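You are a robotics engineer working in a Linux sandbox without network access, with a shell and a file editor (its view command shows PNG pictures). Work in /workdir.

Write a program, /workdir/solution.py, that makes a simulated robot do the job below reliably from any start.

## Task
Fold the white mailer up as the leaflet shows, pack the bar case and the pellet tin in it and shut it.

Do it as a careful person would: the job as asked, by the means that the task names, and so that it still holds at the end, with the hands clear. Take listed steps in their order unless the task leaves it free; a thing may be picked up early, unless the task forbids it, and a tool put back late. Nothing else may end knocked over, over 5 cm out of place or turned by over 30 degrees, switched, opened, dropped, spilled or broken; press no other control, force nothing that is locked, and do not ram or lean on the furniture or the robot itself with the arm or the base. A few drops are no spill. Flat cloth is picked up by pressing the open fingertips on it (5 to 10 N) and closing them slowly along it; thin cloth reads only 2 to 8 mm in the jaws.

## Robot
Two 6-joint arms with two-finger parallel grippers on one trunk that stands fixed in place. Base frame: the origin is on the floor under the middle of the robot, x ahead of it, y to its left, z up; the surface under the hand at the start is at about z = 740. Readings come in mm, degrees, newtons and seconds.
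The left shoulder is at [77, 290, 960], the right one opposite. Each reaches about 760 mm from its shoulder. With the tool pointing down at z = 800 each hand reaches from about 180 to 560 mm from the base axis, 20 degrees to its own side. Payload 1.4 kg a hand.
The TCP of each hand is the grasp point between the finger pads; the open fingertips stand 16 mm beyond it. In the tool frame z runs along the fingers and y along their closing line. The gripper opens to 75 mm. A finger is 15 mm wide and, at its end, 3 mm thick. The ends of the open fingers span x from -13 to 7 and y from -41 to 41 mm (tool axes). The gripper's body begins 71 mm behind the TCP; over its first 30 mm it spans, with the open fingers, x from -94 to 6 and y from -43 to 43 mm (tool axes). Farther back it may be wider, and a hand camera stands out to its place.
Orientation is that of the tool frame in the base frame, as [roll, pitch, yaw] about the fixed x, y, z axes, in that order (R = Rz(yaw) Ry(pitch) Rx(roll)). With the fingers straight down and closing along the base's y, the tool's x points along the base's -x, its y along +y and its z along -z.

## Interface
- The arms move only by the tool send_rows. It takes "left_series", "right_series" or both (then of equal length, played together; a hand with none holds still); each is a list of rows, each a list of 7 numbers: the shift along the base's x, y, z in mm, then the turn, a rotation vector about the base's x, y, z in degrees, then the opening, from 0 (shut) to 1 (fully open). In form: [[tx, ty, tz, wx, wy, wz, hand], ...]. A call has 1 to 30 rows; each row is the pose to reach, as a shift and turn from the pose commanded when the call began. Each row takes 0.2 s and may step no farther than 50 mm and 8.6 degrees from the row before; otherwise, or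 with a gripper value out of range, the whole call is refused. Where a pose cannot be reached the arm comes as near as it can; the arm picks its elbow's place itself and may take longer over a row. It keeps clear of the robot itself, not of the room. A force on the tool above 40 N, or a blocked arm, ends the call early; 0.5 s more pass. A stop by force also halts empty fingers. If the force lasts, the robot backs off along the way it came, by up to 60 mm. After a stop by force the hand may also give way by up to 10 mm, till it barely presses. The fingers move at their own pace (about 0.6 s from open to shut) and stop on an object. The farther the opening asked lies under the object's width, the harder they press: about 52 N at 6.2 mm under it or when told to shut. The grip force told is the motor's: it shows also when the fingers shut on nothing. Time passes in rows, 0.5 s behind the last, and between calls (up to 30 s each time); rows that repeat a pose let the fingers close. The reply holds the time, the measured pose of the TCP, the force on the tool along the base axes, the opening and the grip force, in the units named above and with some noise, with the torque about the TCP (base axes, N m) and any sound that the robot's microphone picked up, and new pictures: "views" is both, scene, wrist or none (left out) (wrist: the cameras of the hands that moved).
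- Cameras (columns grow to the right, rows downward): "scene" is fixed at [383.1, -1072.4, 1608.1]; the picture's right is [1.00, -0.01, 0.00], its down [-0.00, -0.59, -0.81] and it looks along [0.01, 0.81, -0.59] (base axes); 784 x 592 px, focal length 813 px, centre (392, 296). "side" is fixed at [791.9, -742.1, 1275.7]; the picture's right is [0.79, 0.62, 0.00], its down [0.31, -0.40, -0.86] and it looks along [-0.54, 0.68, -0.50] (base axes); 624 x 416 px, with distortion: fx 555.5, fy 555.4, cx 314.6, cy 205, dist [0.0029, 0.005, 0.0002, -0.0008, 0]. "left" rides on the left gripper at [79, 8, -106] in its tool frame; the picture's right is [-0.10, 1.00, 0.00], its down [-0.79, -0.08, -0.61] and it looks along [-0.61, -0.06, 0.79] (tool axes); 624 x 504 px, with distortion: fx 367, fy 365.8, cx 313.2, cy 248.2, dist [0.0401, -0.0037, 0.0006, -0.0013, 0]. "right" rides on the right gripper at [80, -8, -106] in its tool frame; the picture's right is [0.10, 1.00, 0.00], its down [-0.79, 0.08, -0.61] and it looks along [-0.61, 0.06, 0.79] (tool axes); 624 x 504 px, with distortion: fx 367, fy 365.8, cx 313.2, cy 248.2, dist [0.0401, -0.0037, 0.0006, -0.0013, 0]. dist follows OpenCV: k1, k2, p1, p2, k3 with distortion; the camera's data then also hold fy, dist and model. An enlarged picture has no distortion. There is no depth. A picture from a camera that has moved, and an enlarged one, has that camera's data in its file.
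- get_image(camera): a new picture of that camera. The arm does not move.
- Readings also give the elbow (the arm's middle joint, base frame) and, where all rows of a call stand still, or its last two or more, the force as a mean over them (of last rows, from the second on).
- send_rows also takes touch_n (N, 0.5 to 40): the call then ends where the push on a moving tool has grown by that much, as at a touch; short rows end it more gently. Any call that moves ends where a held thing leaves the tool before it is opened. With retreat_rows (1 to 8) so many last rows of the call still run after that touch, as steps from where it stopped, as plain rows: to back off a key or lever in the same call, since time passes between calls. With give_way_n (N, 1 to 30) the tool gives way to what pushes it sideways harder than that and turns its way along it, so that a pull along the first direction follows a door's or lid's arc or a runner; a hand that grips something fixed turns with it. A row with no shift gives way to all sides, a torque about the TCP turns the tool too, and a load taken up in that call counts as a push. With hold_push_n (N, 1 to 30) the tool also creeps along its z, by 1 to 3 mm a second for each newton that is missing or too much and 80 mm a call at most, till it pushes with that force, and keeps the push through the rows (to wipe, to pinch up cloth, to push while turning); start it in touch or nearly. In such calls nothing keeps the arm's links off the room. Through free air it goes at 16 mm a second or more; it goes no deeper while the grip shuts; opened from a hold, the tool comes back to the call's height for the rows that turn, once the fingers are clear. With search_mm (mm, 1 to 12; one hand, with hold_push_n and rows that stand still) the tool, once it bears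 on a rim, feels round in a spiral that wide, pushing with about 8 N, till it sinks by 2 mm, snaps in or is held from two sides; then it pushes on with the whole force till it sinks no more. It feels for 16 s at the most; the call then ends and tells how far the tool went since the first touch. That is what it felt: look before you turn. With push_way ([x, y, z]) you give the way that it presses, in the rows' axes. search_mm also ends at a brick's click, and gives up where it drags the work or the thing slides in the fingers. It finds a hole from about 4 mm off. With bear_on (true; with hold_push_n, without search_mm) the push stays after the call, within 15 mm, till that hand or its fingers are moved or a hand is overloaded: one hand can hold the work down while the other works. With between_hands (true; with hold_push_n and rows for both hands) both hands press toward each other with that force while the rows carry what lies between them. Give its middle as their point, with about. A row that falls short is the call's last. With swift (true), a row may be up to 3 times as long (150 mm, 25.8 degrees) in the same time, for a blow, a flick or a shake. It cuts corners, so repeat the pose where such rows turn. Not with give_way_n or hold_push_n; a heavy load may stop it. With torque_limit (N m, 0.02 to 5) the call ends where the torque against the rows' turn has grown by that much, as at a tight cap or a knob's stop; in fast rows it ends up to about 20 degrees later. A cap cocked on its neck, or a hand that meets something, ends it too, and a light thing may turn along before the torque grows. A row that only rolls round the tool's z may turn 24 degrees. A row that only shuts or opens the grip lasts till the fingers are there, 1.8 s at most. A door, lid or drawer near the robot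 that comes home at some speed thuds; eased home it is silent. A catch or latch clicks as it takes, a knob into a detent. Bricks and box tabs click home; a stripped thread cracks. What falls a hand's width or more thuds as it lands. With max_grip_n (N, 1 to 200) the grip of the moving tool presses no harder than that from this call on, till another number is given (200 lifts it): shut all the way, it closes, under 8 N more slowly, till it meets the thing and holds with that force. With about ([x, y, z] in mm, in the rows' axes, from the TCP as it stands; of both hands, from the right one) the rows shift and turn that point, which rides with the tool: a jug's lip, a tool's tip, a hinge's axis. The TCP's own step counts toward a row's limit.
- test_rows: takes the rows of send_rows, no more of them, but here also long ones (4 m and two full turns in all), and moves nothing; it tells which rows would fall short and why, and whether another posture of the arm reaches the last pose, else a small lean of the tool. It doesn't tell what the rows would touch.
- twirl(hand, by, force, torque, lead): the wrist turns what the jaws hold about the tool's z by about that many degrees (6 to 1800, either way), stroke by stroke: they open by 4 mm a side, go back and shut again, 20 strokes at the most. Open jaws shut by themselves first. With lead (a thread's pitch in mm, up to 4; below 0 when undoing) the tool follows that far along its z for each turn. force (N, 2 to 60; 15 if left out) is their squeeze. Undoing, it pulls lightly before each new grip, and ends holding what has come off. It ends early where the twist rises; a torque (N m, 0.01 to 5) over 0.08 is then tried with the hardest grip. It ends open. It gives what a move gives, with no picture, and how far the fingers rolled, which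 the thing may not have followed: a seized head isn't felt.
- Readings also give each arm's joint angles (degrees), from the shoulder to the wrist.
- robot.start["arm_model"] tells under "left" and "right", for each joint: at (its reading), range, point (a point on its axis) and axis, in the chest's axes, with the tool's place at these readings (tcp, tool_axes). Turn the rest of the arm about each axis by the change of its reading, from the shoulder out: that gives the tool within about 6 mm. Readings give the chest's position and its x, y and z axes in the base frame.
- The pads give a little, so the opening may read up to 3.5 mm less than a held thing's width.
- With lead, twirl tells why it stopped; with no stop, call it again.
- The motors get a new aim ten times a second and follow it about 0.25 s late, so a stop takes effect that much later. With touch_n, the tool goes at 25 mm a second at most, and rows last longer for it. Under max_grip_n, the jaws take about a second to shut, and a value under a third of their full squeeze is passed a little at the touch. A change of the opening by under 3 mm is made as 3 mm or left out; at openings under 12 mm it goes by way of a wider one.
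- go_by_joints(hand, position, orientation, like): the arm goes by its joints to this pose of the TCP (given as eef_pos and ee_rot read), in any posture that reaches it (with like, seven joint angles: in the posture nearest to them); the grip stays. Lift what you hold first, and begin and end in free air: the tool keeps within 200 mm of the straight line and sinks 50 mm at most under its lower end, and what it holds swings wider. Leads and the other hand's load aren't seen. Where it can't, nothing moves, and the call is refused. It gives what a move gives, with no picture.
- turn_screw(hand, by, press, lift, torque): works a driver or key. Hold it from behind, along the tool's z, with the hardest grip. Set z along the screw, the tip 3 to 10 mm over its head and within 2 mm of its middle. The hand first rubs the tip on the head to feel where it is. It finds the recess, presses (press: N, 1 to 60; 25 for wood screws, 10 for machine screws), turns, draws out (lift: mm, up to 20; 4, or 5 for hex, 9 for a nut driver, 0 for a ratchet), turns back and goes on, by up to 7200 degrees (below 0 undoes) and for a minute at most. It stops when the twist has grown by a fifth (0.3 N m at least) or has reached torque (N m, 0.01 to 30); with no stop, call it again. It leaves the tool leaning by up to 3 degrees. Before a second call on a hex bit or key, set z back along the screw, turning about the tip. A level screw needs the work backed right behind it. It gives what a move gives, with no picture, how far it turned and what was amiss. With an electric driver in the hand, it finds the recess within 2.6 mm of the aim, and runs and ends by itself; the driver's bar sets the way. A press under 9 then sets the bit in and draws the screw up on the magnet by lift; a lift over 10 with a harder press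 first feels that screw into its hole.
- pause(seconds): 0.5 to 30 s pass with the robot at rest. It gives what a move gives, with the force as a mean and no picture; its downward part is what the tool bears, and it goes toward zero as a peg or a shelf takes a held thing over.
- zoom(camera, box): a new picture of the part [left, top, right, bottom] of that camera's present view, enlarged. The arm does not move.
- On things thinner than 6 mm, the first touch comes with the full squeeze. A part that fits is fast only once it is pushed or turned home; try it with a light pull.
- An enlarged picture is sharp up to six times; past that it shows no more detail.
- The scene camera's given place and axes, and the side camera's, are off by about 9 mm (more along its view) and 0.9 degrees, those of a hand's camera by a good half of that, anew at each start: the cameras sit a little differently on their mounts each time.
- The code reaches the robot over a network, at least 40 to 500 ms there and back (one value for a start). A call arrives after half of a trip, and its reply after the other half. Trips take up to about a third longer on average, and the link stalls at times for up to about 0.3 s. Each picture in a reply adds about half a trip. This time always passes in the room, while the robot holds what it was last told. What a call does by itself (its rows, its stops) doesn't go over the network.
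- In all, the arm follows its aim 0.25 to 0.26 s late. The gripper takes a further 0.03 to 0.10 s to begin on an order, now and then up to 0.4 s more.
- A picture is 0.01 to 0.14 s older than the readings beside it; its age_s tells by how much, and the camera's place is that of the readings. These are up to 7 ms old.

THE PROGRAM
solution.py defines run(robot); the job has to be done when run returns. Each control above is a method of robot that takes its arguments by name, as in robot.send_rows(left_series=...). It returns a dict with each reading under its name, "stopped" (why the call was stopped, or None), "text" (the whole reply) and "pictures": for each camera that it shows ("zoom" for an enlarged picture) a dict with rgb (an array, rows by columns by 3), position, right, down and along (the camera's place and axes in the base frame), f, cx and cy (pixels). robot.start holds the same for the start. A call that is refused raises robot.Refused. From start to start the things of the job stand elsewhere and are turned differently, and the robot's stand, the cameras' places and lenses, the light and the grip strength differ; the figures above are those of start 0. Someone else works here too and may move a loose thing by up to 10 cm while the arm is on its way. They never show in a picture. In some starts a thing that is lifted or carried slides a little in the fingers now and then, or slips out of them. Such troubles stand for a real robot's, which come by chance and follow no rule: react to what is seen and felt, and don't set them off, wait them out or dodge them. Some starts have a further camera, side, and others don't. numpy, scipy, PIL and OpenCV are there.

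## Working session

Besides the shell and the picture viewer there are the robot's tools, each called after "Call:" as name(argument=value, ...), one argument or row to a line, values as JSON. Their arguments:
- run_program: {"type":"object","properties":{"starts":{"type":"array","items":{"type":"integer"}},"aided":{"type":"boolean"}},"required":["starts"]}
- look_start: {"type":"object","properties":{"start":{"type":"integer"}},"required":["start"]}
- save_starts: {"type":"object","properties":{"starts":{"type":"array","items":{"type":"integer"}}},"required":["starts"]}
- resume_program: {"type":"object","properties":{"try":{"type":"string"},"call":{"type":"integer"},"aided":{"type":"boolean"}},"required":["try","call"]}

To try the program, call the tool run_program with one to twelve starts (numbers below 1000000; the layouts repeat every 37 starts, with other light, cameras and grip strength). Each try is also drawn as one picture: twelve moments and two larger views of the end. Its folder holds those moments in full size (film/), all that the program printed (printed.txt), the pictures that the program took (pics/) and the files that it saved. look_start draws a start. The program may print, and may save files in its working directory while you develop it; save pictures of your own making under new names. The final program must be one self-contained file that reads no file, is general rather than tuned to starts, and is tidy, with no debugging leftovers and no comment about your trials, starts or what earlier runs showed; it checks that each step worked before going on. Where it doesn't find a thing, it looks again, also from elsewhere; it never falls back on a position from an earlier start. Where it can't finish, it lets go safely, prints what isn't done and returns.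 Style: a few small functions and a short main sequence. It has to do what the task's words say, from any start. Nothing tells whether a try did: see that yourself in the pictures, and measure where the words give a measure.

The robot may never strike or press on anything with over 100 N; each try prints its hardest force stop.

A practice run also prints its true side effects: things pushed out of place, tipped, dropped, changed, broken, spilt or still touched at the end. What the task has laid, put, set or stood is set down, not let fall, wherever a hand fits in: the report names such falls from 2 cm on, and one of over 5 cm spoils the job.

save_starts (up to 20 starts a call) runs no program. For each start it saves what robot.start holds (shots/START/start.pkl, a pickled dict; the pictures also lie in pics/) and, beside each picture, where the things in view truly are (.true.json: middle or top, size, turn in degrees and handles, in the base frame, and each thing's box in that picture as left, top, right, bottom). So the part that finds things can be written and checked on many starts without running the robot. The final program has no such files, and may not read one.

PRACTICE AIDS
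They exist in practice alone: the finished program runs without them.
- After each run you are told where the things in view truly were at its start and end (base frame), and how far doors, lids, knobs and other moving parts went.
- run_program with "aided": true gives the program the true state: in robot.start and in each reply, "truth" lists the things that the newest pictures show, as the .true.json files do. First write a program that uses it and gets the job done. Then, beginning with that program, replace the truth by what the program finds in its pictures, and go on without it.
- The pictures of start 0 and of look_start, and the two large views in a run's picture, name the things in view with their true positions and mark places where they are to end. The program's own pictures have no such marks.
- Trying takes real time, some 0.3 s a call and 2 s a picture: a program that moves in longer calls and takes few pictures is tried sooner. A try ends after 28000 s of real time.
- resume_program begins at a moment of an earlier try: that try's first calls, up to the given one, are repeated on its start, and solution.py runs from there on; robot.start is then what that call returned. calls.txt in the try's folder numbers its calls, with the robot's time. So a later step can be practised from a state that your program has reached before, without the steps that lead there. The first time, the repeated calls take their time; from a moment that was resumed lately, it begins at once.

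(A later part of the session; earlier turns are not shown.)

```bash
cd /workdir; wc -l dev/*.py solution.py; cat dev/steps.py
```

```text
    81 dev/base.py
   281 dev/core.py
    11 dev/cp.py
    64 dev/debug.py
    75 dev/devrun.py
     7 dev/ed.py
    36 dev/errfit.py
     6 dev/final.py
    57 dev/flat.py
    26 dev/fr.py
    98 dev/job.py
    13 dev/jumps.py
    40 dev/kf.py
     7 dev/kf2.py
    27 dev/kin.py
    11 dev/lay.py
     6 dev/lg.py
    22 dev/logrobot.py
    13 dev/main.py
     9 dev/mk.py
   117 dev/model.py
    10 dev/mont.py
   309 dev/moves.py
    19 dev/pg.py
    21 dev/pl.py
    24 dev/qx.py
    24 dev/rect.py
    10 dev/roll.py
    22 dev/rt.py
    33 dev/rx.py
   250 dev/see.py
   230 dev/sim.py
     8 dev/st.py
   539 dev/steps.py
    35 dev/sx.py
     7 dev/t1.py
     8 dev/t2.py
     5 dev/t3.py
    18 dev/t4.py
    12 dev/t5.py
    15 dev/t6.py
     7 dev/t7.py
    12 dev/te.py
    23 dev/tips.py
    16 dev/top.py
    49 dev/truthsee.py
    12 dev/v1.py
    30 dev/v2.py
    18 dev/v3.py
    11 dev/vp.py
    27 dev/vt.py
     0 dev/x.py
     7 dev/x1.py
    35 dev/x2.py
     7 dev/x3.py
  1557 solution.py
  4417 total


# ---------------------------------------------------------------- folding

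class Crease:
    """A crease through point; out is the way that its flap lies before folding, toward the way that it folds."""

    def __init__(self, point, out, toward=UP):
        self.point, self.out, self.toward = point, out, toward
        self.axis = np.cross(out, toward)

    def along(self, angle):
        return cos(angle) * self.out + sin(angle) * self.toward

    def at(self, angle, radius):
        return self.point + radius * self.along(angle)

    def angle_of(self, point):
        return (np.degrees(np.arctan2((point - self.point) @ self.toward, (point - self.point) @ self.out)) + 90) % 360 - 90

    def hand(self, angle):
        """Tool axes with the fingers along the flap at this angle, pointing at the crease, and the camera toward the robot."""
        x, z = -np.sign(self.axis[0]) * self.axis, -self.along(angle)
        return np.column_stack([x, np.cross(z, x), z])

    @property
    def outer_finger(self):
        return 1 if self.hand(90)[:, 1] @ self.out > 0 else -1

    def push(self, angle, radius, axes, force, width=0, finger=0):
        """A fingertip on the flap's outer face, pushing square to it."""
        normal = self.along(angle + 90)
        return Aim(self.at(angle, radius) - 3 * normal, axes, width, force * normal, finger)


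def hands_for(rig, crease):
    """The hand on the flap's side, which works it, and the other one, which holds."""
    return rig.arms if crease.out[1] > 0 else rig.arms[::-1]


def grip_card(rig, arm, aim, force):
    rig.move(arm, aim._replace(width=0), hold=4, max_grip_n=force)
    if not 1 < arm.width < 7:
        raise Failed('the fingers missed the card')


def carry_edge(rig, arm, crease, length, thrust, lift, top):
    """Nothing fits under a flat flap: a finger, set down by its edge, pushes against it and takes it up by friction."""
    height = arm.tip(arm.aim.finger)[2] - crease.point[2]
    edge = lambda angle, force: arm.aim._replace(point=crease.at(angle, length) + height * UP, force=force)
    rig.move(arm, edge(0, -crease.out - 3 * UP), edge(0, -thrust * crease.out - 3 * UP), step=10)
    status(rig, 'pushed')
    arc = lambda a: edge(a, -thrust * crease.along(a) + lift * min(1, a / 15) * crease.along(a + 90))
    rig.move(arm, *map(arc, np.linspace(0, top, 7)[1:]), step=12)
    status(rig, 'carried')
    rig.move(arm, edge(top, NONE), shifted(edge(top, NONE), 20 * crease.along(top)), step=20)


def sweep_over(rig, arm, crease, radius, most, pauses):
    """Pushes a wall over as far as it goes, the harder the more it lags, so that it springs back to nearly upright."""
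    push = lambda a, force: crease.push(a, radius, crease.hand(np.interp(a, (50, 110, 150), (32, 44, 52))), force)
    angle, force = 10, 4
    while force < 12 and angle < 140:
        goal = min(angle + 26, 155)
        rig.move(arm, *[push(a, force) for a in np.linspace(angle, goal, 4)[1:]], step=12)
        angle = crease.angle_of(arm.tip())
        force += max(-1, (goal - angle - 3) / 4)
    status(rig, f'swept {angle:.0f} {force:.1f}')
    rig.move(arm, push(148, 12), push(153, most), step=12)
    for _ in range(pauses):
        rig.robot.pause(seconds=28)
    status(rig, 'held')
    rig.move(arm, *[push(a, max(0, a - 90) / 20) for a in np.linspace(angle, 60, 5)], step=20)


def crack_lid(rig):
    """Bends the lid up once, so that it stays a little off the table."""
    box = rig.box
    lid = Crease(box.at(0, 115, HALF_CARD), box.y)
    worker, holder = hands_for(rig, lid)
    aims = {worker: Aim(box.at(0, 286), lid.hand(73), 75, -3 * UP, lid.outer_finger),
            holder: Aim(box.at(0, 20, 3), lid.hand(115), 0, -20 * UP)}
    rig.swing(*[(arm, raised(aim, 50)) for arm, aim in aims.items()])
    press(rig, aims)
    carry_edge(rig, worker, lid, 160, 9, 1.4, 52)
    rig.together({holder: [raised(holder.aim, z) for z in (2, 60)], worker: [raised(worker.aim, z) for z in (10, 20)]})
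    status(rig, 'gap')


def fold_front(rig):
    """Presses on the raised lid, so that the blank tips up and a finger gets under the front wall, and sweeps that over."""
    box = rig.box
    if box.folds['lid'] < 8:
        crack_lid(rig)
    front = Crease(box.at(35 * np.sign(box.x[0]), -54, HALF_CARD), -box.y)
    worker, holder = hands_for(rig, front)
    tip, before = Aim(box.at(0, 165, 3), front.hand(95), 0, -5 * UP), Aim(front.at(2, 85), front.hand(32))
    rig.swing((worker, raised(before, 50)), (holder, raised(tip, 90)))
    press(rig, {holder: tip, worker: before}, 50)
    status(rig, 'tipped')
    rig.move(worker, before._replace(point=front.at(4, 42)), step=15)
    hold = Aim(box.at(0, 22, 3), front.hand(122), 0, -20 * UP)
    rig.move(holder, raised(tip, 2), raised(tip, 70), raised(hold, 60))
    status(rig, 'dropped')
    press(rig, {holder: hold})
    status(rig, 'held')
    sweep_over(rig, worker, front, 49, 14, 1)
    draw_off(rig, holder, worker)
    status(rig, 'front free')


def fold_back(rig):
    """Raises the lid, so that a finger gets under the back wall, and sweeps that over."""
    box = rig.box
    back, lid = (Crease(box.at(0, y, HALF_CARD), box.y) for y in (54, 115))
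    worker, holder = hands_for(rig, back)
    hold, before = Aim(box.at(0, -19, 3), back.hand(106), 0, -14 * UP), Aim(lid.at(2, 180), lid.hand(32))
    rig.swing((worker, raised(before, 70)), (holder, raised(hold, 90)))
    press(rig, {holder: hold, worker: before})
    if box.folds['back wall'] < 20:
        rig.move(worker, *[lid.push(a, r, before.axes, a / 70) for a, r in ((4, 140), (25, 130), (50, 120), (72, 110))], step=25)
        status(rig, 'lid up')
        rig.move(worker, *[lid.push(a, r, before.axes, 1.5) for a, r in ((72, 60), (70, 25))], step=20)
    rig.move(worker, back.push(10, 58, before.axes, 2), step=20)
    status(rig, 'under')
    rig.move(holder, hold._replace(force=-20 * UP))
    sweep_over(rig, worker, back, 52, 15, 2)
    rig.together({worker: [shifted(worker.aim, 60 * box.y - 25 * UP), Aim(box.at(0, 290, 15), before.axes)],
                  holder: [raised(hold, 2), raised(hold, 110)]})
    rig.move(worker, raised(worker.aim, 150), step=45)
    status(rig, 'back free')


def carry_box(rig, goal):
    """Takes the box by its front wall and slides it to this x, y and yaw."""
    arm = rig.left if rig.box.at(0, 150)[1] > 0 else rig.right
    start, folds = rig.belief.values[:3], rig.belief.values[3:]
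    goal = goal + (0, 0, 360 * round((start[2] - goal[2]) / 360))
    camera = min(-1, 1, key=lambda way: way * (rig.box.x + Mailer(np.r_[goal, folds]).x) @ vec(1, -arm.side, 0))
    places = [Mailer(np.r_[start + s * (goal - start), folds]) for s in np.linspace(0, 1, 5)]
    path = [Aim(box.on('front wall', 0, -82), tool(camera * box.x, camera * box.x, 20), 0) for box in places]
    grip = within_reach(arm, path[0]._replace(width=50), raised(path[0], 80))[0]
    path = [aim._replace(axes=turn(UP, box.yaw - start[2]) @ grip.axes) for aim, box in zip(path, places)]
    above = within_reach(arm, shifted(grip, 30 * rig.box.y + 215 * UP))[0]
    rig.swing(*[(each, above if each is arm else rest_aim(each)) for each in rig.arms])
    rig.move(arm, raised(grip, 80), raised(grip, 20), grip, step=40)
    grip_card(rig, arm, path[0], 20)
    status(rig, 'gripped')
    rig.move(arm, *[raised(aim, 3) for aim in path], path[-1], step=20)
    rig.belief.values[:3] = goal
    status(rig, 'carried')
    rig.move(arm, path[-1]._replace(width=50), hold=1, max_grip_n=200)
    lift_off(rig, arm, by=110)


def face_box(rig):
    """Turns the box till its front is toward the robot."""
    carry_box(rig, vec(rig.station, 0, -90))


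def faced(slack, skew):
    return lambda rig: abs(rig.box.centre[:2] - (rig.station + 5, 0)).max() < slack and rig.box.y[0] > cos(skew)


def outward(box, arm):
    return -arm.side * box.x


def hold_base(rig, arm, force):
    out = outward(rig.box, arm)
    return Aim(rig.box.at(0, 3, 3) + 35 * out, turn(rig.box.x, 9) @ tool(out, out, 23), 0, -force * UP)


def ear_path(box, arm, wall, last):
    """The fingertips' way round an ear's crease. The springy wall gives way, first inward and then outward."""
    out, path, first = outward(box, arm), [], min(0, box.folds[f'{arm.name} {wall.split()[0]} ear'])
    approach = (first - 28, 72, 0), (first - 38, 39, 0), (first, 39, 1)
    for angle, radius, force in *approach, *((a, 39, 2) for a in range(20, 140, 26)), (150, 39, last):
        bent = box.folded({wall: box.folds[wall] + np.interp(angle, (-50, 0, 50, 150), (0, 12, 10, -10))})
        ear = Crease(bent.on(wall, -95 * arm.side, 68 * PANELS[wall][2][1]), out, bent.frames[wall][0][:, 2])
        aim = ear.push(angle, radius, tool(-out - 0.2 * box.y, out, 32), force)
        path.append(aim._replace(point=vec(*aim.point[:2], max(aim.point[2], TABLE + 10))))
    return path


def fold_ears(rig, worker, holder):
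    """Pushes the two ears on the worker's side round, far into the box."""
    box, out, hold = rig.box, outward(rig.box, worker), hold_base(rig, holder, 11)
    paths = [ear_path(box, worker, wall + ' wall', last) for wall, last in (('front', 3.3), ('back', 4.5))
             if box.folds[f'{worker.name} {wall} ear'] <= 72]
    clear = lambda aim: shifted(aim, (170 - (aim.point - box.centre) @ out) * out + 3 * UP)
    rig.swing((holder, raised(hold, 110)), (worker, raised(clear(paths[0][0]), 50)))
    press(rig, {holder: hold})
    for path in paths:
        rig.move(worker, clear(path[0]), *path[:2])
        rig.move(worker, *path[2:], step=12)
        status(rig, 'ear')
        rig.move(worker, *[shifted(aim, NONE) for aim in path[-2:3:-1]], clear(path[4]))
    draw_off(rig, holder, worker, by=100)


def right_back_wall(rig, arm):
    """Nudges the back wall upright, by the lid's wing, so that its ear goes under the side wall's top."""
    box, out = rig.box, outward(rig.box, arm)
    behind = lambda angle, beside: Aim(box.folded({'back wall': angle}).on('lid', -beside * arm.side, 165, -4), tool(-out, out, 55))
    rig.swing((arm, behind(60, 260)))
    rig.move(arm, behind(60, 100), *[behind(a, 100)._replace(force=-box.y) for a in (72, 84, 96)], step=40)
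    status(rig, 'righted')
    rig.move(arm, behind(86, 100), behind(76, 110), step=10)
    rig.move(arm, behind(70, 260), step=45)


def side_creases(box, arm):
    """The creases at the foot and at the top of the upright side wall."""
    return [Crease(box.at(-98.2 * arm.side, y, HALF_CARD + z), outward(box, arm)) for y, z in ((-15, 0), (-5, 61))]


def side_hand(crease, angle, back=20):
    """The hand at a side wall, leant toward the robot."""
    return turn((0, -1, 0), back) @ crease.hand(angle)


def grip_front(rig, holder, worker, waiting):
    """One hand takes the box by its front wall and holds that upright, while the other goes to wait at this aim."""
    box, out = rig.box.folded({'front wall': 86}), outward(rig.box, holder)
    grip = Aim(box.on('front wall', -40 * holder.side, -85), turn(box.x, 4) @ tool(out, out, 25), 50)
    rig.swing((holder, raised(grip, 80)), (worker, raised(waiting, 50)))
    rig.together({holder: [raised(grip, 20), grip], worker: [raised(waiting, 20), waiting]})
    grip_card(rig, holder, grip, 30)
    return holder.aim


def hold_down(rig, holder, grip):
    """Presses the box onto the table by its front wall. It slides a little with the hand."""
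    rig.move(holder, grip, grip._replace(force=-12 * UP), step=10)
    rig.belief.values[:2] += (holder.tip() - grip.point) @ rig.box.x * rig.box.x[:2]


def raise_side(rig, worker, holder):
    """Lifts the box by its front wall, to get a finger under the side wall, and pushes that upright."""
    foot, _ = side_creases(rig.box, worker)
    before = Aim(foot.at(2, 150), foot.hand(35))
    grip = grip_front(rig, holder, worker, before)
    rig.move(holder, raised(grip, 28), step=10)
    rig.move(worker, before._replace(point=foot.at(2, 105)), step=20)
    hold_down(rig, holder, grip)
    status(rig, 'under')
    foot, _ = side_creases(rig.box, worker)
    radius = 105 if rig.box.folds[worker.name + ' outer wall'] < 25 else 80
    lift = lambda *angles: [foot.push(a, radius, side_hand(foot, 35 + a / 4, a / 5), 1.4, 0, -foot.outer_finger) for a in angles]
    if rig.box.folds[holder.name + ' outer wall'] < 80:
        rig.move(worker, *lift(15, 30, 45, 20), before._replace(point=foot.at(8, 170)))
        right_back_wall(rig, worker)
        rig.swing((worker, raised(before, 20)))
        rig.move(worker, raised(before, 4), before._replace(point=foot.at(5, 105)))
        status(rig, 'under')
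    rig.move(worker, *lift(15, 30, 50, 70, 88), step=20)
    status(rig, 'up')


def straddle_side(rig, worker, holder):
    """Pushes a rolled side wall that has sprung back upright with one finger, and its inner wall down with the other."""
    def push(angle, radius, hand, width, force):
        foot, _ = side_creases(rig.box, worker)
        return foot.push(angle, radius, side_hand(foot, hand), force, width, foot.outer_finger)
    start = rig.box.folds[worker.name + ' outer wall']
    waiting = raised(push(start - 20, 75, 40, 75, 0), 50)
    hold_down(rig, holder, grip_front(rig, holder, worker, waiting))
    if rig.box.folds[holder.name + ' outer wall'] < 80:
        right_back_wall(rig, worker)
        rig.swing((worker, waiting))
    rig.move(worker, push(start - 20, 70, 40, 75, 0), push(start - 15, 52, 40, 75, 0), push(start, 48, 40, 75, 2), step=15)
    status(rig, 'straddled')
    stages = (70, 48, 48, 70, 3), (88, 48, 58, 58, 4), (90, 44, 72, 48, 3), (90, 34, 82, 44, 2), (90, 26, 90, 42, 0)
    rig.move(worker, *[push(*stage) for stage in stages], step=10)
    status(rig, 'up')


def roll_side(rig, worker):
    """One finger rolls the inner wall over the ears and down, while the other keeps the outer wall upright."""
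    _, top = side_creases(rig.box, worker)
    inner = -top.outer_finger
    push = lambda angle, radius, hand, force, width=0: top.push(angle, radius, side_hand(top, hand), force, width, inner)

    def braced(angle, radius, hand, force):
        aim = push(angle, radius, hand, force)
        return aim._replace(width=(top.point - aim.point) @ top.out / sin(hand), force=aim.force - 4 * top.out)
    rig.move(worker, push(95, 36, 52, 2, 10), push(110, 32, 48, 4, 25), push(135, 30, 44, 5, 55), step=15)
    stages = (155, 30, 44, 5), (175, 30, 54, 5.5), (195, 33, 66, 5.5), (210, 37, 78, 5), (225, 42, 88, 4)
    rig.move(worker, *[braced(*stage) for stage in stages], step=10)
    status(rig, 'over')
    if worker.tip(inner)[2] > TABLE + 50:
        raise Failed('the inner wall does not go down')


def latch_side(rig, arm):
    """Pinches the double wall and drags it down, till its tabs click into their slots."""
    _, top = side_creases(rig.box, arm)
    pinch, clicks = Aim(top.point - 5 * top.out - 39 * UP, side_hand(top, 90), 0, -2 * UP), rig.clicks
    rig.move(arm, pinch._replace(width=45), pinch._replace(width=25), hold=1)
    for grip, drag in (14, 24), (8, 22), (20, 27):
        rig.move(arm, pinch, hold=5, max_grip_n=200)
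        status(rig, 'pinched')
        rig.move(arm, pinch, hold=2, max_grip_n=grip)
        rig.move(arm, pinch._replace(force=-drag * UP), hold=2, step=20)
        status(rig, 'dragged')
        rig.move(arm, raised(pinch, -8), raised(pinch, -8)._replace(width=22), hold=1)
        if rig.clicks > clicks:
            break
        rig.move(arm, raised(pinch, 0)._replace(width=22))
    rig.move(arm, raised(pinch, -8)._replace(width=45))
    status(rig, 'opened')


def fold_side(rig, worker, holder):
    """Raises a side wall, rolls it over the ears and pinches it till its tabs are in."""
    outer, top, inner = (rig.box.folds[f'{worker.name} {part}'] for part in SIDE_PARTS)
    if outer > 30 and top + inner > 60:
        straddle_side(rig, worker, holder)
    else:
        raise_side(rig, worker, holder)
        roll_side(rig, worker)
    latch_side(rig, worker)
    draw_off(rig, worker, by=100)
    rig.move(holder, raised(holder.aim, 0), raised(holder.aim, 0)._replace(width=30), hold=1, max_grip_n=200)
    draw_off(rig, holder, by=100)


# ---------------------------------------------------------------- packing and shutting

def regrip(rig, arm, item, camera, place):
    """Takes up the item where it lies in the box."""
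    camera = turn(UP, place[2]) @ camera
    aim = Aim(rig.box.at(*place[:2], 7), tool(camera, camera, 15), item.width + 14)
    rig.swing((arm, raised(aim, 110)))
    rig.move(arm, raised(aim, 30), aim._replace(force=-UP), step=15)
    if not grip_item(rig, arm, item):
        raise Failed('the fingers missed it')
    rig.move(arm, raised(arm.aim, 24), step=8)


def fetch(rig, arm, item, camera, x, y):
    """Brings the item to above this place in the box; gives the aim that sets it down there."""
    box, inside = rig.box, match_packed(rig.views, item, rig.box)
    rig.felt.discard(item.name + ' set down')
    rig.swing(*[(each, rest_aim(each)) for each in rig.arms])
    if inside is None:
        pick_up(rig, arm, item, rig.parked[item.name])
    else:
        regrip(rig, arm, item, camera, inside)
    grasp = arm.aim
    axes = turn(UP, np.degrees(np.arctan2(*camera[1::-1]) - np.arctan2(*grasp.axes[1::-1, 0]))) @ grasp.axes
    aim = Aim(box.at(x, y, 7), axes, 0)
    if inside is None:
        beside = shifted(aim, 200 * outward(box, arm))
        rig.move(arm, raised(grasp, 13), step=7)
        rig.swing((arm, raised(beside, 12)))
        rig.move(arm, raised(beside, 78), raised(aim, 78))
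    status(rig, 'fetched')
    return aim


def pack_case(rig, arm):
    set_down(rig, arm, CASE, fetch(rig, arm, CASE, outward(rig.box, arm), 4, 7), 54)
    rig.felt.add(CASE.name + ' set down')
    status(rig, 'laid')
    draw_off(rig, arm, by=110)


def shove_case(rig, arm):
    """Shoves the case up to the back wall, by opening the fingers between it and the front wall."""
    box, out = rig.box, outward(rig.box, arm)
    shove = Aim(box.at(0, -32, 8), tool(out, out, 15))
    rig.swing((arm, raised(shove, 110)), (rig.right, rest_aim(rig.right)))
    rig.move(arm, raised(shove, 25), shove, step=20)
    status(rig, 'before')
    rig.move(arm, shifted(shove, 16 * box.y)._replace(width=43), hold=1, step=5)
    status(rig, 'shoved')
    rig.move(arm, shifted(shove, 10 * box.y)._replace(width=20))
    draw_off(rig, arm, by=110)


def pack_tin(rig, arm):
    """Lowers the tin along the front wall, and slides it up to the case, so that it leaves room for the tuck flap."""
    box = rig.box
    aim = fetch(rig, arm, TIN, -box.y, 0, -16)
    front, back = shifted(aim, -12 * box.y), shifted(aim, 2 * box.y)
    rig.move(arm, raised(aim, 24), raised(front, 24), raised(front, 8), raised(back, 3), step=12)
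    status(rig, 'in')
    set_down(rig, arm, TIN, back, 66)
    rig.felt.add(TIN.name + ' set down')
    status(rig, 'laid')
    draw_off(rig, arm, by=110)


def hand_beside(up, out, lean, camera):
    """Tool axes in the plane of a panel, leant from up toward out, with the camera inward (1) or outward (-1)."""
    x, z = camera * (sin(lean) * up - cos(lean) * out), -cos(lean) * up - sin(lean) * out
    return np.column_stack([x, np.cross(z, x), z])


def hold_floor(rig, arm):
    """Presses the packed box down, beside the tin."""
    box, out = rig.box, outward(rig.box, arm)
    return Aim(box.at(0, -7, 3) + 45 * out, turn(box.x, 19) @ tool(out, out, 25), 0, -11 * UP)


def fold_tuck(rig, worker, holder):
    """Grips the tuck flap from the side and rolls it over, while the lid is bent back to keep the hand within its range."""
    box, out, hold = rig.box, outward(rig.box, worker), hold_floor(rig, holder)

    def grip(angle, lid):
        bent = box.folded({'lid': lid + 90 - box.folds['back wall']})
        tuck = Crease(bent.on('lid', -35 * worker.side, 219.5), *bent.frames['lid'][0].T[1:])
        return Aim(tuck.at(angle, 25), hand_beside(tuck.along(angle), out, 68, -1))
    path = [grip(angle, -15 - 0.3 * angle) for angle in np.linspace(box.folds['tuck flap'], 108, 7)]
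    first, last = path[0]._replace(point=box.on('tuck flap', -35 * worker.side, 245), width=65), path[-2]._replace(width=40)
    beside, first = within_reach(worker, shifted(first, 75 * out), first)
    rig.swing((holder, raised(hold, 130)), (worker, beside))
    press(rig, {holder: hold})
    rig.move(worker, first, path[0]._replace(width=30), step=20)
    grip_card(rig, worker, path[0], 30)
    status(rig, 'gripped')
    rig.move(worker, *path, hold=2, step=15)
    status(rig, 'rolled')
    rig.move(worker, path[-2], last, shifted(last, 75 * out), step=20, max_grip_n=200)
    status(rig, 'let go')
    draw_off(rig, holder, worker, by=90)


def wing_crease(box, arm, lean):
    """The crease of the wing on this arm's side, and the way up the lid, when the lid leans forward by so much."""
    bent = box.folded({'lid': lean + 90 - box.folds['back wall']})
    up, inward = bent.frames['lid'][0].T[1:]
    return Crease(bent.on('lid', -86.8 * arm.side, 170), outward(box, arm), inward), up


def roll_wing(rig, worker, holder, rest, upright):
    """Grips a wing and rolls it forward, which also brings the lid from its lean at rest to nearly upright."""
    def grip(angle, width=0, lean=upright):
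        wing, up = wing_crease(rig.box, worker, lean)
        return Aim(wing.at(angle, 24), hand_beside(up, wing.along(angle), 58, -1), width)
    start, hold = rig.box.folds[worker.name + ' lid wing'], hold_floor(rig, holder)
    first = grip(start, 60)._replace(point=grip(start, lean=rest).point)
    rig.swing((holder, raised(hold, 130)), (worker, *within_reach(worker, backed(first, 70))))
    press(rig, {holder: hold})
    rig.move(worker, *within_reach(worker, first), grip(start, 30), step=20)
    grip_card(rig, worker, grip(start), 30)
    status(rig, 'gripped')
    rig.move(worker, *map(grip, np.linspace(start, 90, 6)), step=15)
    status(rig, 'rolled')
    rig.move(worker, grip(65), grip(45), grip(40, 45), backed(grip(40, 45), 70), step=25, max_grip_n=200)
    status(rig, 'let go')


def pinch_wing(rig, arm, upright):
    """Pushes a wing on with one finger, the other behind the lid, and pinches it flat, so that it springs back to square."""
    def push(angle, width, force=0, give=0):
        wing, up = wing_crease(rig.box, arm, upright + give)
        axes = hand_beside(up, wing.out, 50, 1)
        return within_reach(arm, wing.push(angle, 36, axes, force, width, np.sign(axes[:, 1] @ wing.toward)))[0]
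    path = [push(*stage) for stage in ((20, 20, 0, -3), (50, 35, 1), (75, 55, 2, 2), (100, 55, 3, 1), (125, 45, 3), (150, 28, 2))]
    rig.swing((arm, *within_reach(arm, shifted(path[0], 55 * outward(rig.box, arm)))))
    rig.move(arm, *path, step=12)
    rig.move(arm, push(176, 0), hold=4, max_grip_n=20)
    rig.robot.pause(seconds=6)
    status(rig, 'pinched')
    last = push(85, 75)
    rig.move(arm, push(150, 35), push(120, 65), last, *within_reach(arm, backed(last, 50)), step=25, max_grip_n=200)
    status(rig, 'let go')


def fold_wing(rig, worker, holder):
    rest = rig.box.folds['lid'] + rig.box.folds['back wall'] - 90
    upright = max(rest, -12)
    roll_wing(rig, worker, holder, rest, upright)
    pinch_wing(rig, worker, upright)
    draw_off(rig, holder, by=110)


def lid_hand(box, arm, pitch):
    """The hand over the lid, with its fingers one behind the other; gives its axes and its front finger."""
    out = outward(box, arm)
    axes = turn(box.x, pitch) @ tool(out, out, 25)
    return axes, -np.sign(axes[:, 1] @ box.y)


def on_lid(box, arm, lid, pitch, force):
    axes, front = lid_hand(box, arm, pitch)
    return Aim(box.folded({'back wall': 90, 'lid': lid}).on('lid', 0, 175, -3), axes, 54, -force * UP, -front)


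def astride(box, arm, lid, tuck, force):
    """One fingertip on the tuck flap and the other on the lid, as far as the hand can be turned that way."""
    bent = box.folded({'back wall': 90, 'lid': lid, 'tuck flap': tuck})
    point = bent.on('tuck flap', 0, 262.5, -4)
    gap = bent.on('lid', 0, 179.5, -4) - point
    axes, front = lid_hand(box, arm, max(-6, np.degrees(np.arctan2(gap[2], gap @ box.y))))
    return within_reach(arm, Aim(point + 2 * UP, axes, min(75, np.linalg.norm(gap) - 3), force * box.y - min(2, 1 + force) * UP, front))[0]


def check_lid(rig, arm, slack):
    status(rig, 'lid')
    error = arm.tip(arm.aim.finger) - arm.aim.point
    if max(error[2], error @ rig.box.y) > slack:
        raise Failed('the lid does not come down')


def tuck_in(rig, worker, holder):
    """Draws the lid half down by the tuck flap, pinches flap and lid together, and lowers the flap in behind the front
    wall, while the other hand backs the box."""
    box, out, start = rig.box, outward(rig.box, holder), rig.box.folds['lid']
    backing = lambda gap, force: Aim(box.at(4, 58 + gap, 42), turn(box.x, -24) @ tool(out, out, 50), 0, -force * box.y)
    aside = within_reach(holder, shifted(backing(20, 0), 90 * UP + 190 * out))[0]
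    first = astride(box, worker, start, box.folds['tuck flap'], 0)._replace(point=box.on('tuck flap', 0, 262.5, -5) + 2 * UP, force=NONE)
    rig.swing((worker, within_reach(worker, raised(first, 35))[0]), (holder, aside))
    path = [astride(box, worker, lid, tuck, 0) for lid, tuck in ((-5, 54), (10, 59), (25, 66), (38, 74)) if lid > start]
    rig.move(worker, first, *path, step=12)
    check_lid(rig, worker, 14)
    rig.move(holder, shifted(backing(15, 0), 130 * out), backing(15, 0), backing(0, 0), step=25)
    for lid, tuck, force in (41, 85, 1.5), (42, 98, 2), (44, 112, 3), (46, 124, 4), (55, 124, 4), (66, 122, 4):
        rig.together({worker: [astride(box, worker, max(lid, start - 6), tuck, force)], holder: [backing(0, force)]}, step=8, max_grip_n=10)
        check_lid(rig, worker, 18)
    rig.together({worker: [on_lid(box, worker, 74, 16, 5), on_lid(box, worker, 83, 4, 9)],
                  holder: [backing(0, 2), backing(15, 0)]}, step=8, max_grip_n=200)
    rig.move(holder, shifted(backing(15, 0), 130 * out), aside)


def shut_lid(rig, worker, holder):
    """Tucks the flap in and presses the lid home."""
    if rig.box.folds['lid'] < 75:
        tuck_in(rig, worker, holder)
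    else:
        rig.swing((worker, raised(on_lid(rig.box, worker, 83, 0, 0), 40)))
    rig.move(worker, on_lid(rig.box, worker, 92, -6, 15), step=8)
    rig.robot.pause(seconds=20)
    check_lid(rig, worker, 14)
    rig.felt.add('lid home')
    draw_off(rig, worker)
```

```bash
cd /workdir; cat dev/job.py dev/main.py dev/moves.py
```

```text
# ---------------------------------------------------------------- the job

# Something to do, with what else it takes; the folds that it should leave; the test of whether it is done;
# and the steps that have to be done anew before it, should they no longer hold.
Step = namedtuple('Step', 'name action arguments expected done needs', defaults=[()])


def stand(angle, *creases):
    return lambda rig: all(rig.box.folds[crease] > angle for crease in creases)


def packed(item, off_centre, foremost, hindmost):
    """The hand has set the item down in the box, and the pictures do not show it outside these bounds."""
    def test(rig):
        if item.name + ' set down' not in rig.felt:
            return False
        place = match_packed(rig.views, item, rig.box)
        status(rig, f'packed {None if place is None else place.round()}')
        return place is None or abs(place[0]) < off_centre and foremost < place[1] < hindmost
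    return test


def is_shut(rig):
    return 'lid home' in rig.felt and rig.box.folds['lid'] > 75


def while_open(step):
    return step._replace(done=lambda rig: rig.box.folds['lid'] > 30 or step.done(rig))


def opening_steps(left, right):
    steps = [Step('find the blank', find_blank, (), None, lambda rig: rig.station is not None)]
    for arm, item in (left, CASE), (right, TIN):
        steps.append(Step(f'clear the {item.name} away', park, (arm, item), None, lambda rig, item=item: item.name in rig.parked))
    ears = lambda wall: {f'{side} {wall} ear': -17 for side in ('left', 'right')}
    in_line = Step('bring the blank back into line', lambda rig: carry_box(rig, blank_goal(rig)), (), {},
                   lambda rig: rig.box.folds['front wall'] < 45 or lined_up(rig))
    return steps + [
        Step('line the blank up', line_up, (), {}, lined_up),
        Step('fold the front wall', fold_front, (), {'front wall': 88, 'lid': 15} | ears('front'),
             stand(76, 'front wall'), (in_line,)),
        Step('fold the back wall', fold_back, (), {'front wall': 82, 'back wall': 84, 'lid': -22} | ears('back'),
             stand(74, 'back wall'), (in_line,)),
        Step('turn the box to the robot', face_box, (), {}, faced(20, 5))]


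def side_steps(left, right):
    ears, walls = [], []
    for worker, holder in (right, left), (left, right):
        pair = [f'{worker.name} {wall} ear' for wall in ('front', 'back')]
        parts = [f'{worker.name} {part}' for part in SIDE_PARTS]
        ears.append(Step(f'fold the {worker.name} ears', fold_ears, (worker, holder),
                         dict.fromkeys(pair, 85) | {'front wall': 79, 'back wall': 72}, stand(72, *pair)))
        walls.append(Step(f'fold the {worker.name} side wall', fold_side, (worker, holder),
                          dict.fromkeys([*parts, 'front wall', 'back wall'], 88), stand(78, parts[0])))
    return ears + walls


def packing_steps(left, right):
    return [Step('pack the bar case', pack_case, (left,), {}, packed(CASE, 14, -4, 40)),
            Step('shove the bar case to the back', shove_case, (left,), {}, packed(CASE, 25, 28, 40)),
            Step('pack the pellet tin', pack_tin, (right,), {}, packed(TIN, 30, -22, 40))]


def lid_steps(left, right):
    flaps = [Step('fold the tuck flap', fold_tuck, (right, left), {'tuck flap': 55, 'lid': -22}, stand(42, 'tuck flap'))]
    for worker, holder in (right, left), (left, right):
        wing = worker.name + ' lid wing'
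        flaps.append(Step(f'fold the {wing}', fold_wing, (worker, holder), {wing: 95, 'lid': -20}, stand(91, wing)))
    return flaps + [Step('shut the lid', shut_lid, (right, left), {'lid': 88, 'tuck flap': 90}, is_shut, tuple(map(while_open, flaps)))]


def job(left, right):
    """The steps, in the leaflet's order."""
    in_reach = while_open(Step('bring the box back within reach', face_box, (), {}, faced(35, 8)))
    later = side_steps(left, right) + packing_steps(left, right) + lid_steps(left, right)
    return opening_steps(left, right) + [step._replace(needs=(in_reach, *step.needs)) for step in later]


def carry_out(rig, step):
    """Does a step and looks at the outcome, again and again till it is done."""
    tries = 0
    while not step.done(rig):
        if (tries := tries + 1) > TRIES:
            raise Failed(f'it was not possible to {step.name}')
        for need in step.needs:
            carry_out(rig, need)
        try:
            step.action(rig, *step.arguments)
        except Failed as trouble:
            print(f'Trying to {step.name}, {trouble}.')
            status(rig, 'trouble')
            let_go(rig)
        if step.expected is not None:
            survey(rig, step.expected)
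            status(rig, 'seen')


def run(robot):
    rig = Rig(robot)
    steps = job(*rig.arms)
    try:
        while steps:
            carry_out(rig, steps[0])
            del steps[0]
        print('The mailer is folded, packed and shut.')
    except Failed as trouble:
        let_go(rig)
        print(f'Giving up: {trouble}. Not done: {"; ".join(step.name for step in steps)}.')


# ---------------------------------------------------------------- moves

def shifted(aim, by):
    return aim._replace(point=aim.point + by, force=NONE)


def raised(aim, by):
    return shifted(aim, by * UP)


def backed(aim, by):
    return shifted(aim, -by * aim.axes[:, 2])


def level(v):
    return unit(vec(v[0], v[1], 0))


def within_reach(arm, *aims):
    """These aims, with the wrist leant toward the shoulder, or from it, as far as it takes to reach them all."""
    axis = np.cross(UP, arm.pivots[0] - aims[0].point)
    for tilt in sorted(range(-20, 46, 5), key=abs):
        leant = [aim._replace(axes=turn(axis, tilt) @ aim.axes) for aim in aims]
        if all(map(arm.reaches, leant)):
            return leant
    return aims


def press(rig, aims, height=30):
    """Brings each arm down from above and leans it on its aim."""
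    rig.together({arm: [*(raised(aim, z) for z in (height, 15, 8, 3, 0)), aim._replace(force=aim.force / 2), aim]
                  for arm, aim in aims.items()})


def lift_off(rig, *arms, by=40):
    rig.together({arm: [raised(arm.aim, 2), raised(arm.aim, by)] for arm in arms})


def draw_off(rig, *arms, by=70):
    """Takes the hands up from the work and apart."""
    aside = {arm: within_reach(arm, shifted(arm.aim, vec(0, 60 * arm.side, by + 20))) for arm in arms}
    rig.together({arm: [raised(arm.aim, 2), raised(arm.aim, by), *aside[arm]] for arm in arms}, step=45)


def let_go(rig):
    """Lowers what a hand carries till it rests on something, opens the fingers a little, and draws both hands back and up."""
    for arm in sorted(rig.arms, key=lambda arm: -arm.aim.force[2]):
        if arm.aim.width == 0 and arm.width > 30:
            with suppress(Failed):
                rig.move(arm, raised(arm.present_aim(), TABLE + 2 - arm.tip()[2]), step=5, touch_n=8)
        aim = arm.present_aim()._replace(width=min(75, arm.width + 20))
        height = max(0, TABLE + 130 - backed(aim, 45).point[2])
        with suppress(Failed):
            rig.move(arm, aim, hold=1, max_grip_n=200)
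            if height:
                rig.move(arm, *within_reach(arm, backed(aim, 45)), *within_reach(arm, raised(backed(aim, 45), height)), step=20)


def watch_aim(rig, arm):
    """High up on the arm's own side of the mailer, with the camera looking across it."""
    box = rig.box
    x, y, _ = np.mean([box.on(name, *np.mean(panel[3], 0)) for name, panel in PANELS.items()], 0)
    own = vec(0, arm.side, 0)
    return within_reach(arm, Aim(vec(np.clip(x, 300, 430), y + 150 * arm.side, TABLE + 255), tool(own, own, 8), 75))[0]


def look(rig, arm):
    view = View(rig.robot.get_image(camera=arm.name)['pictures'][arm.name], arm)
    rig.belief.begin(view)
    return view


def fit(belief, views, guesses, creases, doubt):
    """The best belief that these views lead to from any of these guesses, with these creases free, and its merit."""
    folds, fits = [3 + HINGES.index(name) for name in HINGES if name in creases], []
    for guess in [*guesses, scan_folds(views, guesses[0], folds[::-1], 6)] if folds else guesses:
        fine = deepcopy(belief)
        if doubt:
            fine.forget(fine.BOX, guess[fine.BOX], np.r_[doubt, doubt, doubt / 4, np.where(abs(guess[fine.BOX][3:]) > 4, 3, 0.5)])
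        fine.forget(folds, guess[folds], 10)
        rough = deepcopy(fine)
        rough.update(views, guess, (20, 12, 8, 5))
        fine.update(views, scan_folds(views, rough.values, folds), (8, 6, 4, 3, 3))
        fits.append((fine, merit(views, fine.values)))
    belief, score = max(fits, key=lambda fitted: fitted[1])
    for view in views:
        belief.place_camera(view)
    return belief, score


def track(rig, views, expected, doubt, turns=0):
    """Fits the belief to these views, if they show the mailer. It may have slid by doubt and turned by turns, and the
    creases named in expected may have been folded, most likely to these angles."""
    likely = rig.belief.values.copy()
    likely[[3 + HINGES.index(name) for name in expected]] = list(expected.values())
    guesses = np.array([likely + share * (rig.belief.values - likely) for share in ((0, 0.45, 1) if expected else (0,))])
    if turns:
        for guess in guesses:
            matches = [match_mailer(view, guess, np.arange(-turns, turns + 1, 2), 60 + 3 * doubt) for view in views]
            guess[:3] = max(matches, key=lambda match: match[0])[1]
    belief, score = fit(rig.belief, views, guesses, expected, doubt)
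    astray = [hinge for name, sought, met in zip(PANELS, *support(views, belief.values)) if sought - 1.6 * met > 6
              for hinge in lineage(name)[:2] if hinge.endswith(tuple(FOLD_RANGES))]
    if astray and abs(belief.values[belief.BOX][3:]).max() > 10:
        guess = np.r_[belief.values[belief.BOX], guesses[0, len(belief.BOX):]]
        other, better = fit(rig.belief, views, [guess], [*expected, *astray], doubt)
        status(rig, f'astray {sorted({_short(n) for n in astray})} {score:.0f} {better:.0f}')
        belief = other if better > score + 8 else belief
    for view in views:
        belief.place_camera(view)
    sought, met = support(views, belief.values).sum(1)
    shown = met > max(50, 0.6 * sought)
    status(rig, f'met {met:.0f}/{sought:.0f}', not shown)
    if shown:
        rig.belief = belief
    for view in views:
        rig.belief.place_camera(view)
    return shown


def scene_view(rig):
    return View(rig.robot.get_image(camera='scene')['pictures']['scene'])


def spot_mailer(rig):
    """Finds the mailer roughly, anywhere on the table, with the scene camera."""
    shape = np.r_[400, 0, 0, rig.belief.values[3:]]
    rig.belief.forget(rig.belief.PLACE, match_mailer(scene_view(rig), shape, np.arange(0, 360, 4), 300)[1], (60, 60, 10))


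def survey(rig, expected={}, doubt=10):
    """Looks at the mailer from both sides; if it is not there, seeks it from afar and looks again."""
    for _ in range(3):
        rig.swing(*[(arm, watch_aim(rig, arm)) for arm in rig.arms])
        rig.views = [look(rig, arm) for arm in rig.arms]
        if track(rig, rig.views, expected, doubt) or track(rig, rig.views, expected, 40, 90):
            return
        rig.swing(*[(arm, rest_aim(arm)) for arm in rig.arms])
        spot_mailer(rig)
    raise Failed('the mailer was lost from sight')


def find_blank(rig):
    """Finds the blank and the table's edge, and learns where the hands truly are by looking in several postures."""
    spot_mailer(rig)
    shown = 0
    for camera, tilt, height in (90, 8, 255), (130, 35, 130), (180, 0, 130), (180, 52, 70):
        x, y, _ = rig.box.at(0, 50)
        rig.swing(*[(arm, *within_reach(arm, Aim(vec(np.clip(x - 30, 300, 420), y + (100 + height / 5) * arm.side, TABLE + height),
                                                 tool(heading(camera * arm.side), vec(0, arm.side, 0), tilt), 75))) for arm in rig.arms])
        shown += sum(track(rig, [look(rig, arm)], {}, 0, 14) for arm in rig.arms)
    survey(rig, doubt=0)
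    if shown < 6:
        raise Failed('too few pictures showed it')
    rig.station = np.clip(table_edge(rig.views) + 78, 360, 410)
    status(rig, f'station {rig.station} shown {shown}')


def rest_aim(arm):
    return Aim(vec(340, 330 * arm.side, 930), tool(heading(180), vec(0, arm.side, 0), 10), 75)


def find_item(rig, arm, item, place):
    """Looks for the item with the hand's camera: at place, where it was last seen, and then all over the arm's side."""
    spots = [(x, y * arm.side) for y in (330, 150, 480) for x in (400, 580, 280)]
    for x, y, *_ in [place] * (place is not None) + spots:
        shoulder = vec(*arm.pivots[0][:2], TABLE + 185)
        out = vec(x, y, TABLE + 185) - shoulder
        rig.swing((arm, Aim(shoulder + np.clip(np.linalg.norm(out) - 70, 150, 400) * unit(out), tool(-out), 75)))
        found = match_item(look(rig, arm), item, (x, y), 170, rig.box)
        if found is not None:
            return found
    raise Failed(f'the {item.name} was not found')


def plan_grasp(rig, arm, item, place):
    """A grasp across the item that the arm can reach, if possible with a slight lean toward the camera, or None."""
    home = level(arm.pivots[0] - place)
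    cameras = [heading(place[2] + a) for a in (range(0, 360, 15) if item is TIN else (0, 180))]
    for tilt in 15, 5, 25, -5, -15, 30, -30:
        for camera in sorted(cameras, key=lambda c: -c @ home):
            aim = Aim(vec(place[0], place[1], TABLE + 2 + abs(tilt) / 8), tool(camera, camera, tilt), 75)
            if rig.allows(arm, backed(aim, 80), aim):
                return aim


def bring_within_reach(rig, arm, item, place):
    """Hooks a finger behind the item and draws it toward the shoulder, or away from it if it lies too near."""
    home = level(arm.pivots[0] - place)
    far = (arm.pivots[0] - place) @ home > 350
    way, axes = (home, tool(home, home, 44)) if far else (-home, tool(arm.side * np.cross(UP, home), -home, 35))
    edge = vec(place[0], place[1], TABLE + 3) - way * (20 + max(item.solid @ turn(UP, place[2]).T @ -way))
    aim = Aim(edge, axes, 0)
    rig.swing((arm, raised(aim, 50)))
    rig.move(arm, aim, aim._replace(point=edge + 150 * way, force=2 * way - 2 * UP), step=15)
    lift_off(rig, arm, by=60)
    return place + 130 * way


def holds(arm, item):
    return abs(arm.width - item.width + 1) < 5


def grip_item(rig, arm, item):
    rig.move(arm, arm.aim._replace(width=0), hold=4, max_grip_n=25)
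    return holds(arm, item)


def pick_up(rig, arm, item, place):
    """Grips the item where it lies."""
    for _ in range(6):
        place = find_item(rig, arm, item, place)
        aim = plan_grasp(rig, arm, item, place)
        if aim is None:
            place = bring_within_reach(rig, arm, item, place)
            continue
        rig.swing((arm, backed(aim, 80)))
        closer = match_item(look(rig, arm), item, place, 15, rig.box)
        status(rig, f'{item.name} {place.round()} {closer}')
        if closer is None or abs((closer[2] - place[2] + 90) % 180 - 90) > 8:
            continue
        aim = shifted(aim, (closer - place) * (1, 1, 0))
        rig.move(arm, backed(aim, 30), backed(aim, 8), aim)
        if grip_item(rig, arm, item):
            return
        rig.move(arm, aim, raised(aim, 60))
    raise Failed(f'the {item.name} could not be picked up')


def set_down(rig, arm, item, aim, width=75):
    rig.move(arm, raised(aim, 6), aim._replace(force=-2 * UP), step=15)
    if not holds(arm, item):
        raise Failed('it slipped from the fingers')
    rig.move(arm, aim._replace(width=width), hold=2, max_grip_n=200)


def park(rig, arm, item):
    """Moves the item, just above the table, out to where it is not in the way of the folding."""
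    pick_up(rig, arm, item, match_item(scene_view(rig), item, (430, 300 * arm.side), 330, rig.box))
    grasp, spot = arm.aim, vec(max(380, rig.station - 15), 480 * arm.side, arm.aim.point[2])
    here, there = (np.degrees(np.arctan2(*(p - arm.pivots[0])[1::-1])) for p in (grasp.point, spot))
    aim = grasp._replace(point=spot, axes=turn(UP, there - here) @ grasp.axes)
    rig.move(arm, raised(grasp, 13), step=7)
    rig.move(arm, raised(aim, 13), step=25)
    set_down(rig, arm, item, aim)
    lift_off(rig, arm, by=70)
    rig.swing((arm, watch_aim(rig, arm)))
    rig.parked[item.name] = spot


def pinch_path(arm, places, own, other):
    """Aims for a fingertip that starts beside one corner of the blank and pushes into it, toward the other hand, as the
    blank goes through these places."""
    stages = [(places[0], places[0], -13, 0), (places[0], places[0], 8, 2.5), *((a, b, 8, 1) for a, b in zip(places, places[1:]))]
    for side in 1, -1:
        path = []
        for before, box, depth, pinch in stages:
            inward, way = unit(box.at(*other) - box.at(*own)), box.at(*own) - before.at(*own)
            force = 1.5 * way / (np.linalg.norm(way) + 2) + pinch * inward - 2.5 * UP
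            path += within_reach(arm, Aim(box.at(*own) + depth * inward, tool(side * arm.side * np.cross(inward, UP)), 0, force))
            if inward[1] * arm.side > -0.55 or not arm.reaches(path[-1]):
                break
        else:
            return path


def plan_slide(rig, goal):
    """The two hands' paths that take the blank as far as they can toward this x, y and yaw, and where it then lies."""
    start, folds = rig.belief.values[:3], rig.belief.values[3:]
    for share in 1, 0.7, 0.4:
        places = [Mailer(np.r_[start + s * (goal - start), folds]) for s in np.linspace(0, share, 7)]
        for corners in sorted(CORNERS, key=lambda pair: -min(box.at(*corner)[0] for corner in pair for box in places)):
            corners = sorted(corners, key=lambda corner: -rig.box.at(*corner)[1])
            paths = {arm: pinch_path(arm, places, *corners[::arm.side]) for arm in rig.arms}
            if all(paths.values()):
                return paths, start + share * (goal - start)
    raise Failed('the blank lies out of reach')


def line_up(rig):
    """Pinches the blank between the two hands, by two inner corners, and slides it. The fingertips drag on the table,
    so at the end they are pushed on by as much as they lag."""
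    paths, end = plan_slide(rig, blank_goal(rig))
    rig.swing(*[(arm, raised(path[0], 50)) for arm, path in paths.items()])
    press(rig, {arm: path[0] for arm, path in paths.items()})
    rig.together({arm: path[1:2] for arm, path in paths.items()}, step=12)
    status(rig, 'pinched')
    rig.together({arm: path[2:] for arm, path in paths.items()}, step=20)
    rig.belief.values[:3] = end
    status(rig, 'carried')
    sideways = unit(np.cross(rig.left.aim.point - rig.right.aim.point, UP))
    for _ in range(2):
        lags = {arm: np.clip((arm.aim.point - arm.tip()) @ sideways, -20, 20) for arm in rig.arms}
        rig.together({arm: [arm.aim._replace(force=arm.aim.force + 0.18 * lag * sideways)] for arm, lag in lags.items()})
        status(rig, 'caught up')
    rig.together({arm: [shifted(arm.aim, 10 * unit(arm.aim.point - other.aim.point))] for arm, other in zip(rig.arms, rig.arms[::-1])})
    draw_off(rig, *rig.arms)


def blank_goal(rig):
    """Before the robot, with the lid to the left or the right."""
    yaw = 180 * round(rig.box.yaw / 180)
    return vec(np.clip(rig.box.centre[0] - 15, rig.station - 20, 410), -40 * cos(yaw), yaw)


def lined_up(rig):
    return (abs(rig.belief.values[:3] - blank_goal(rig)) < (30, 45, 8)).all()
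```

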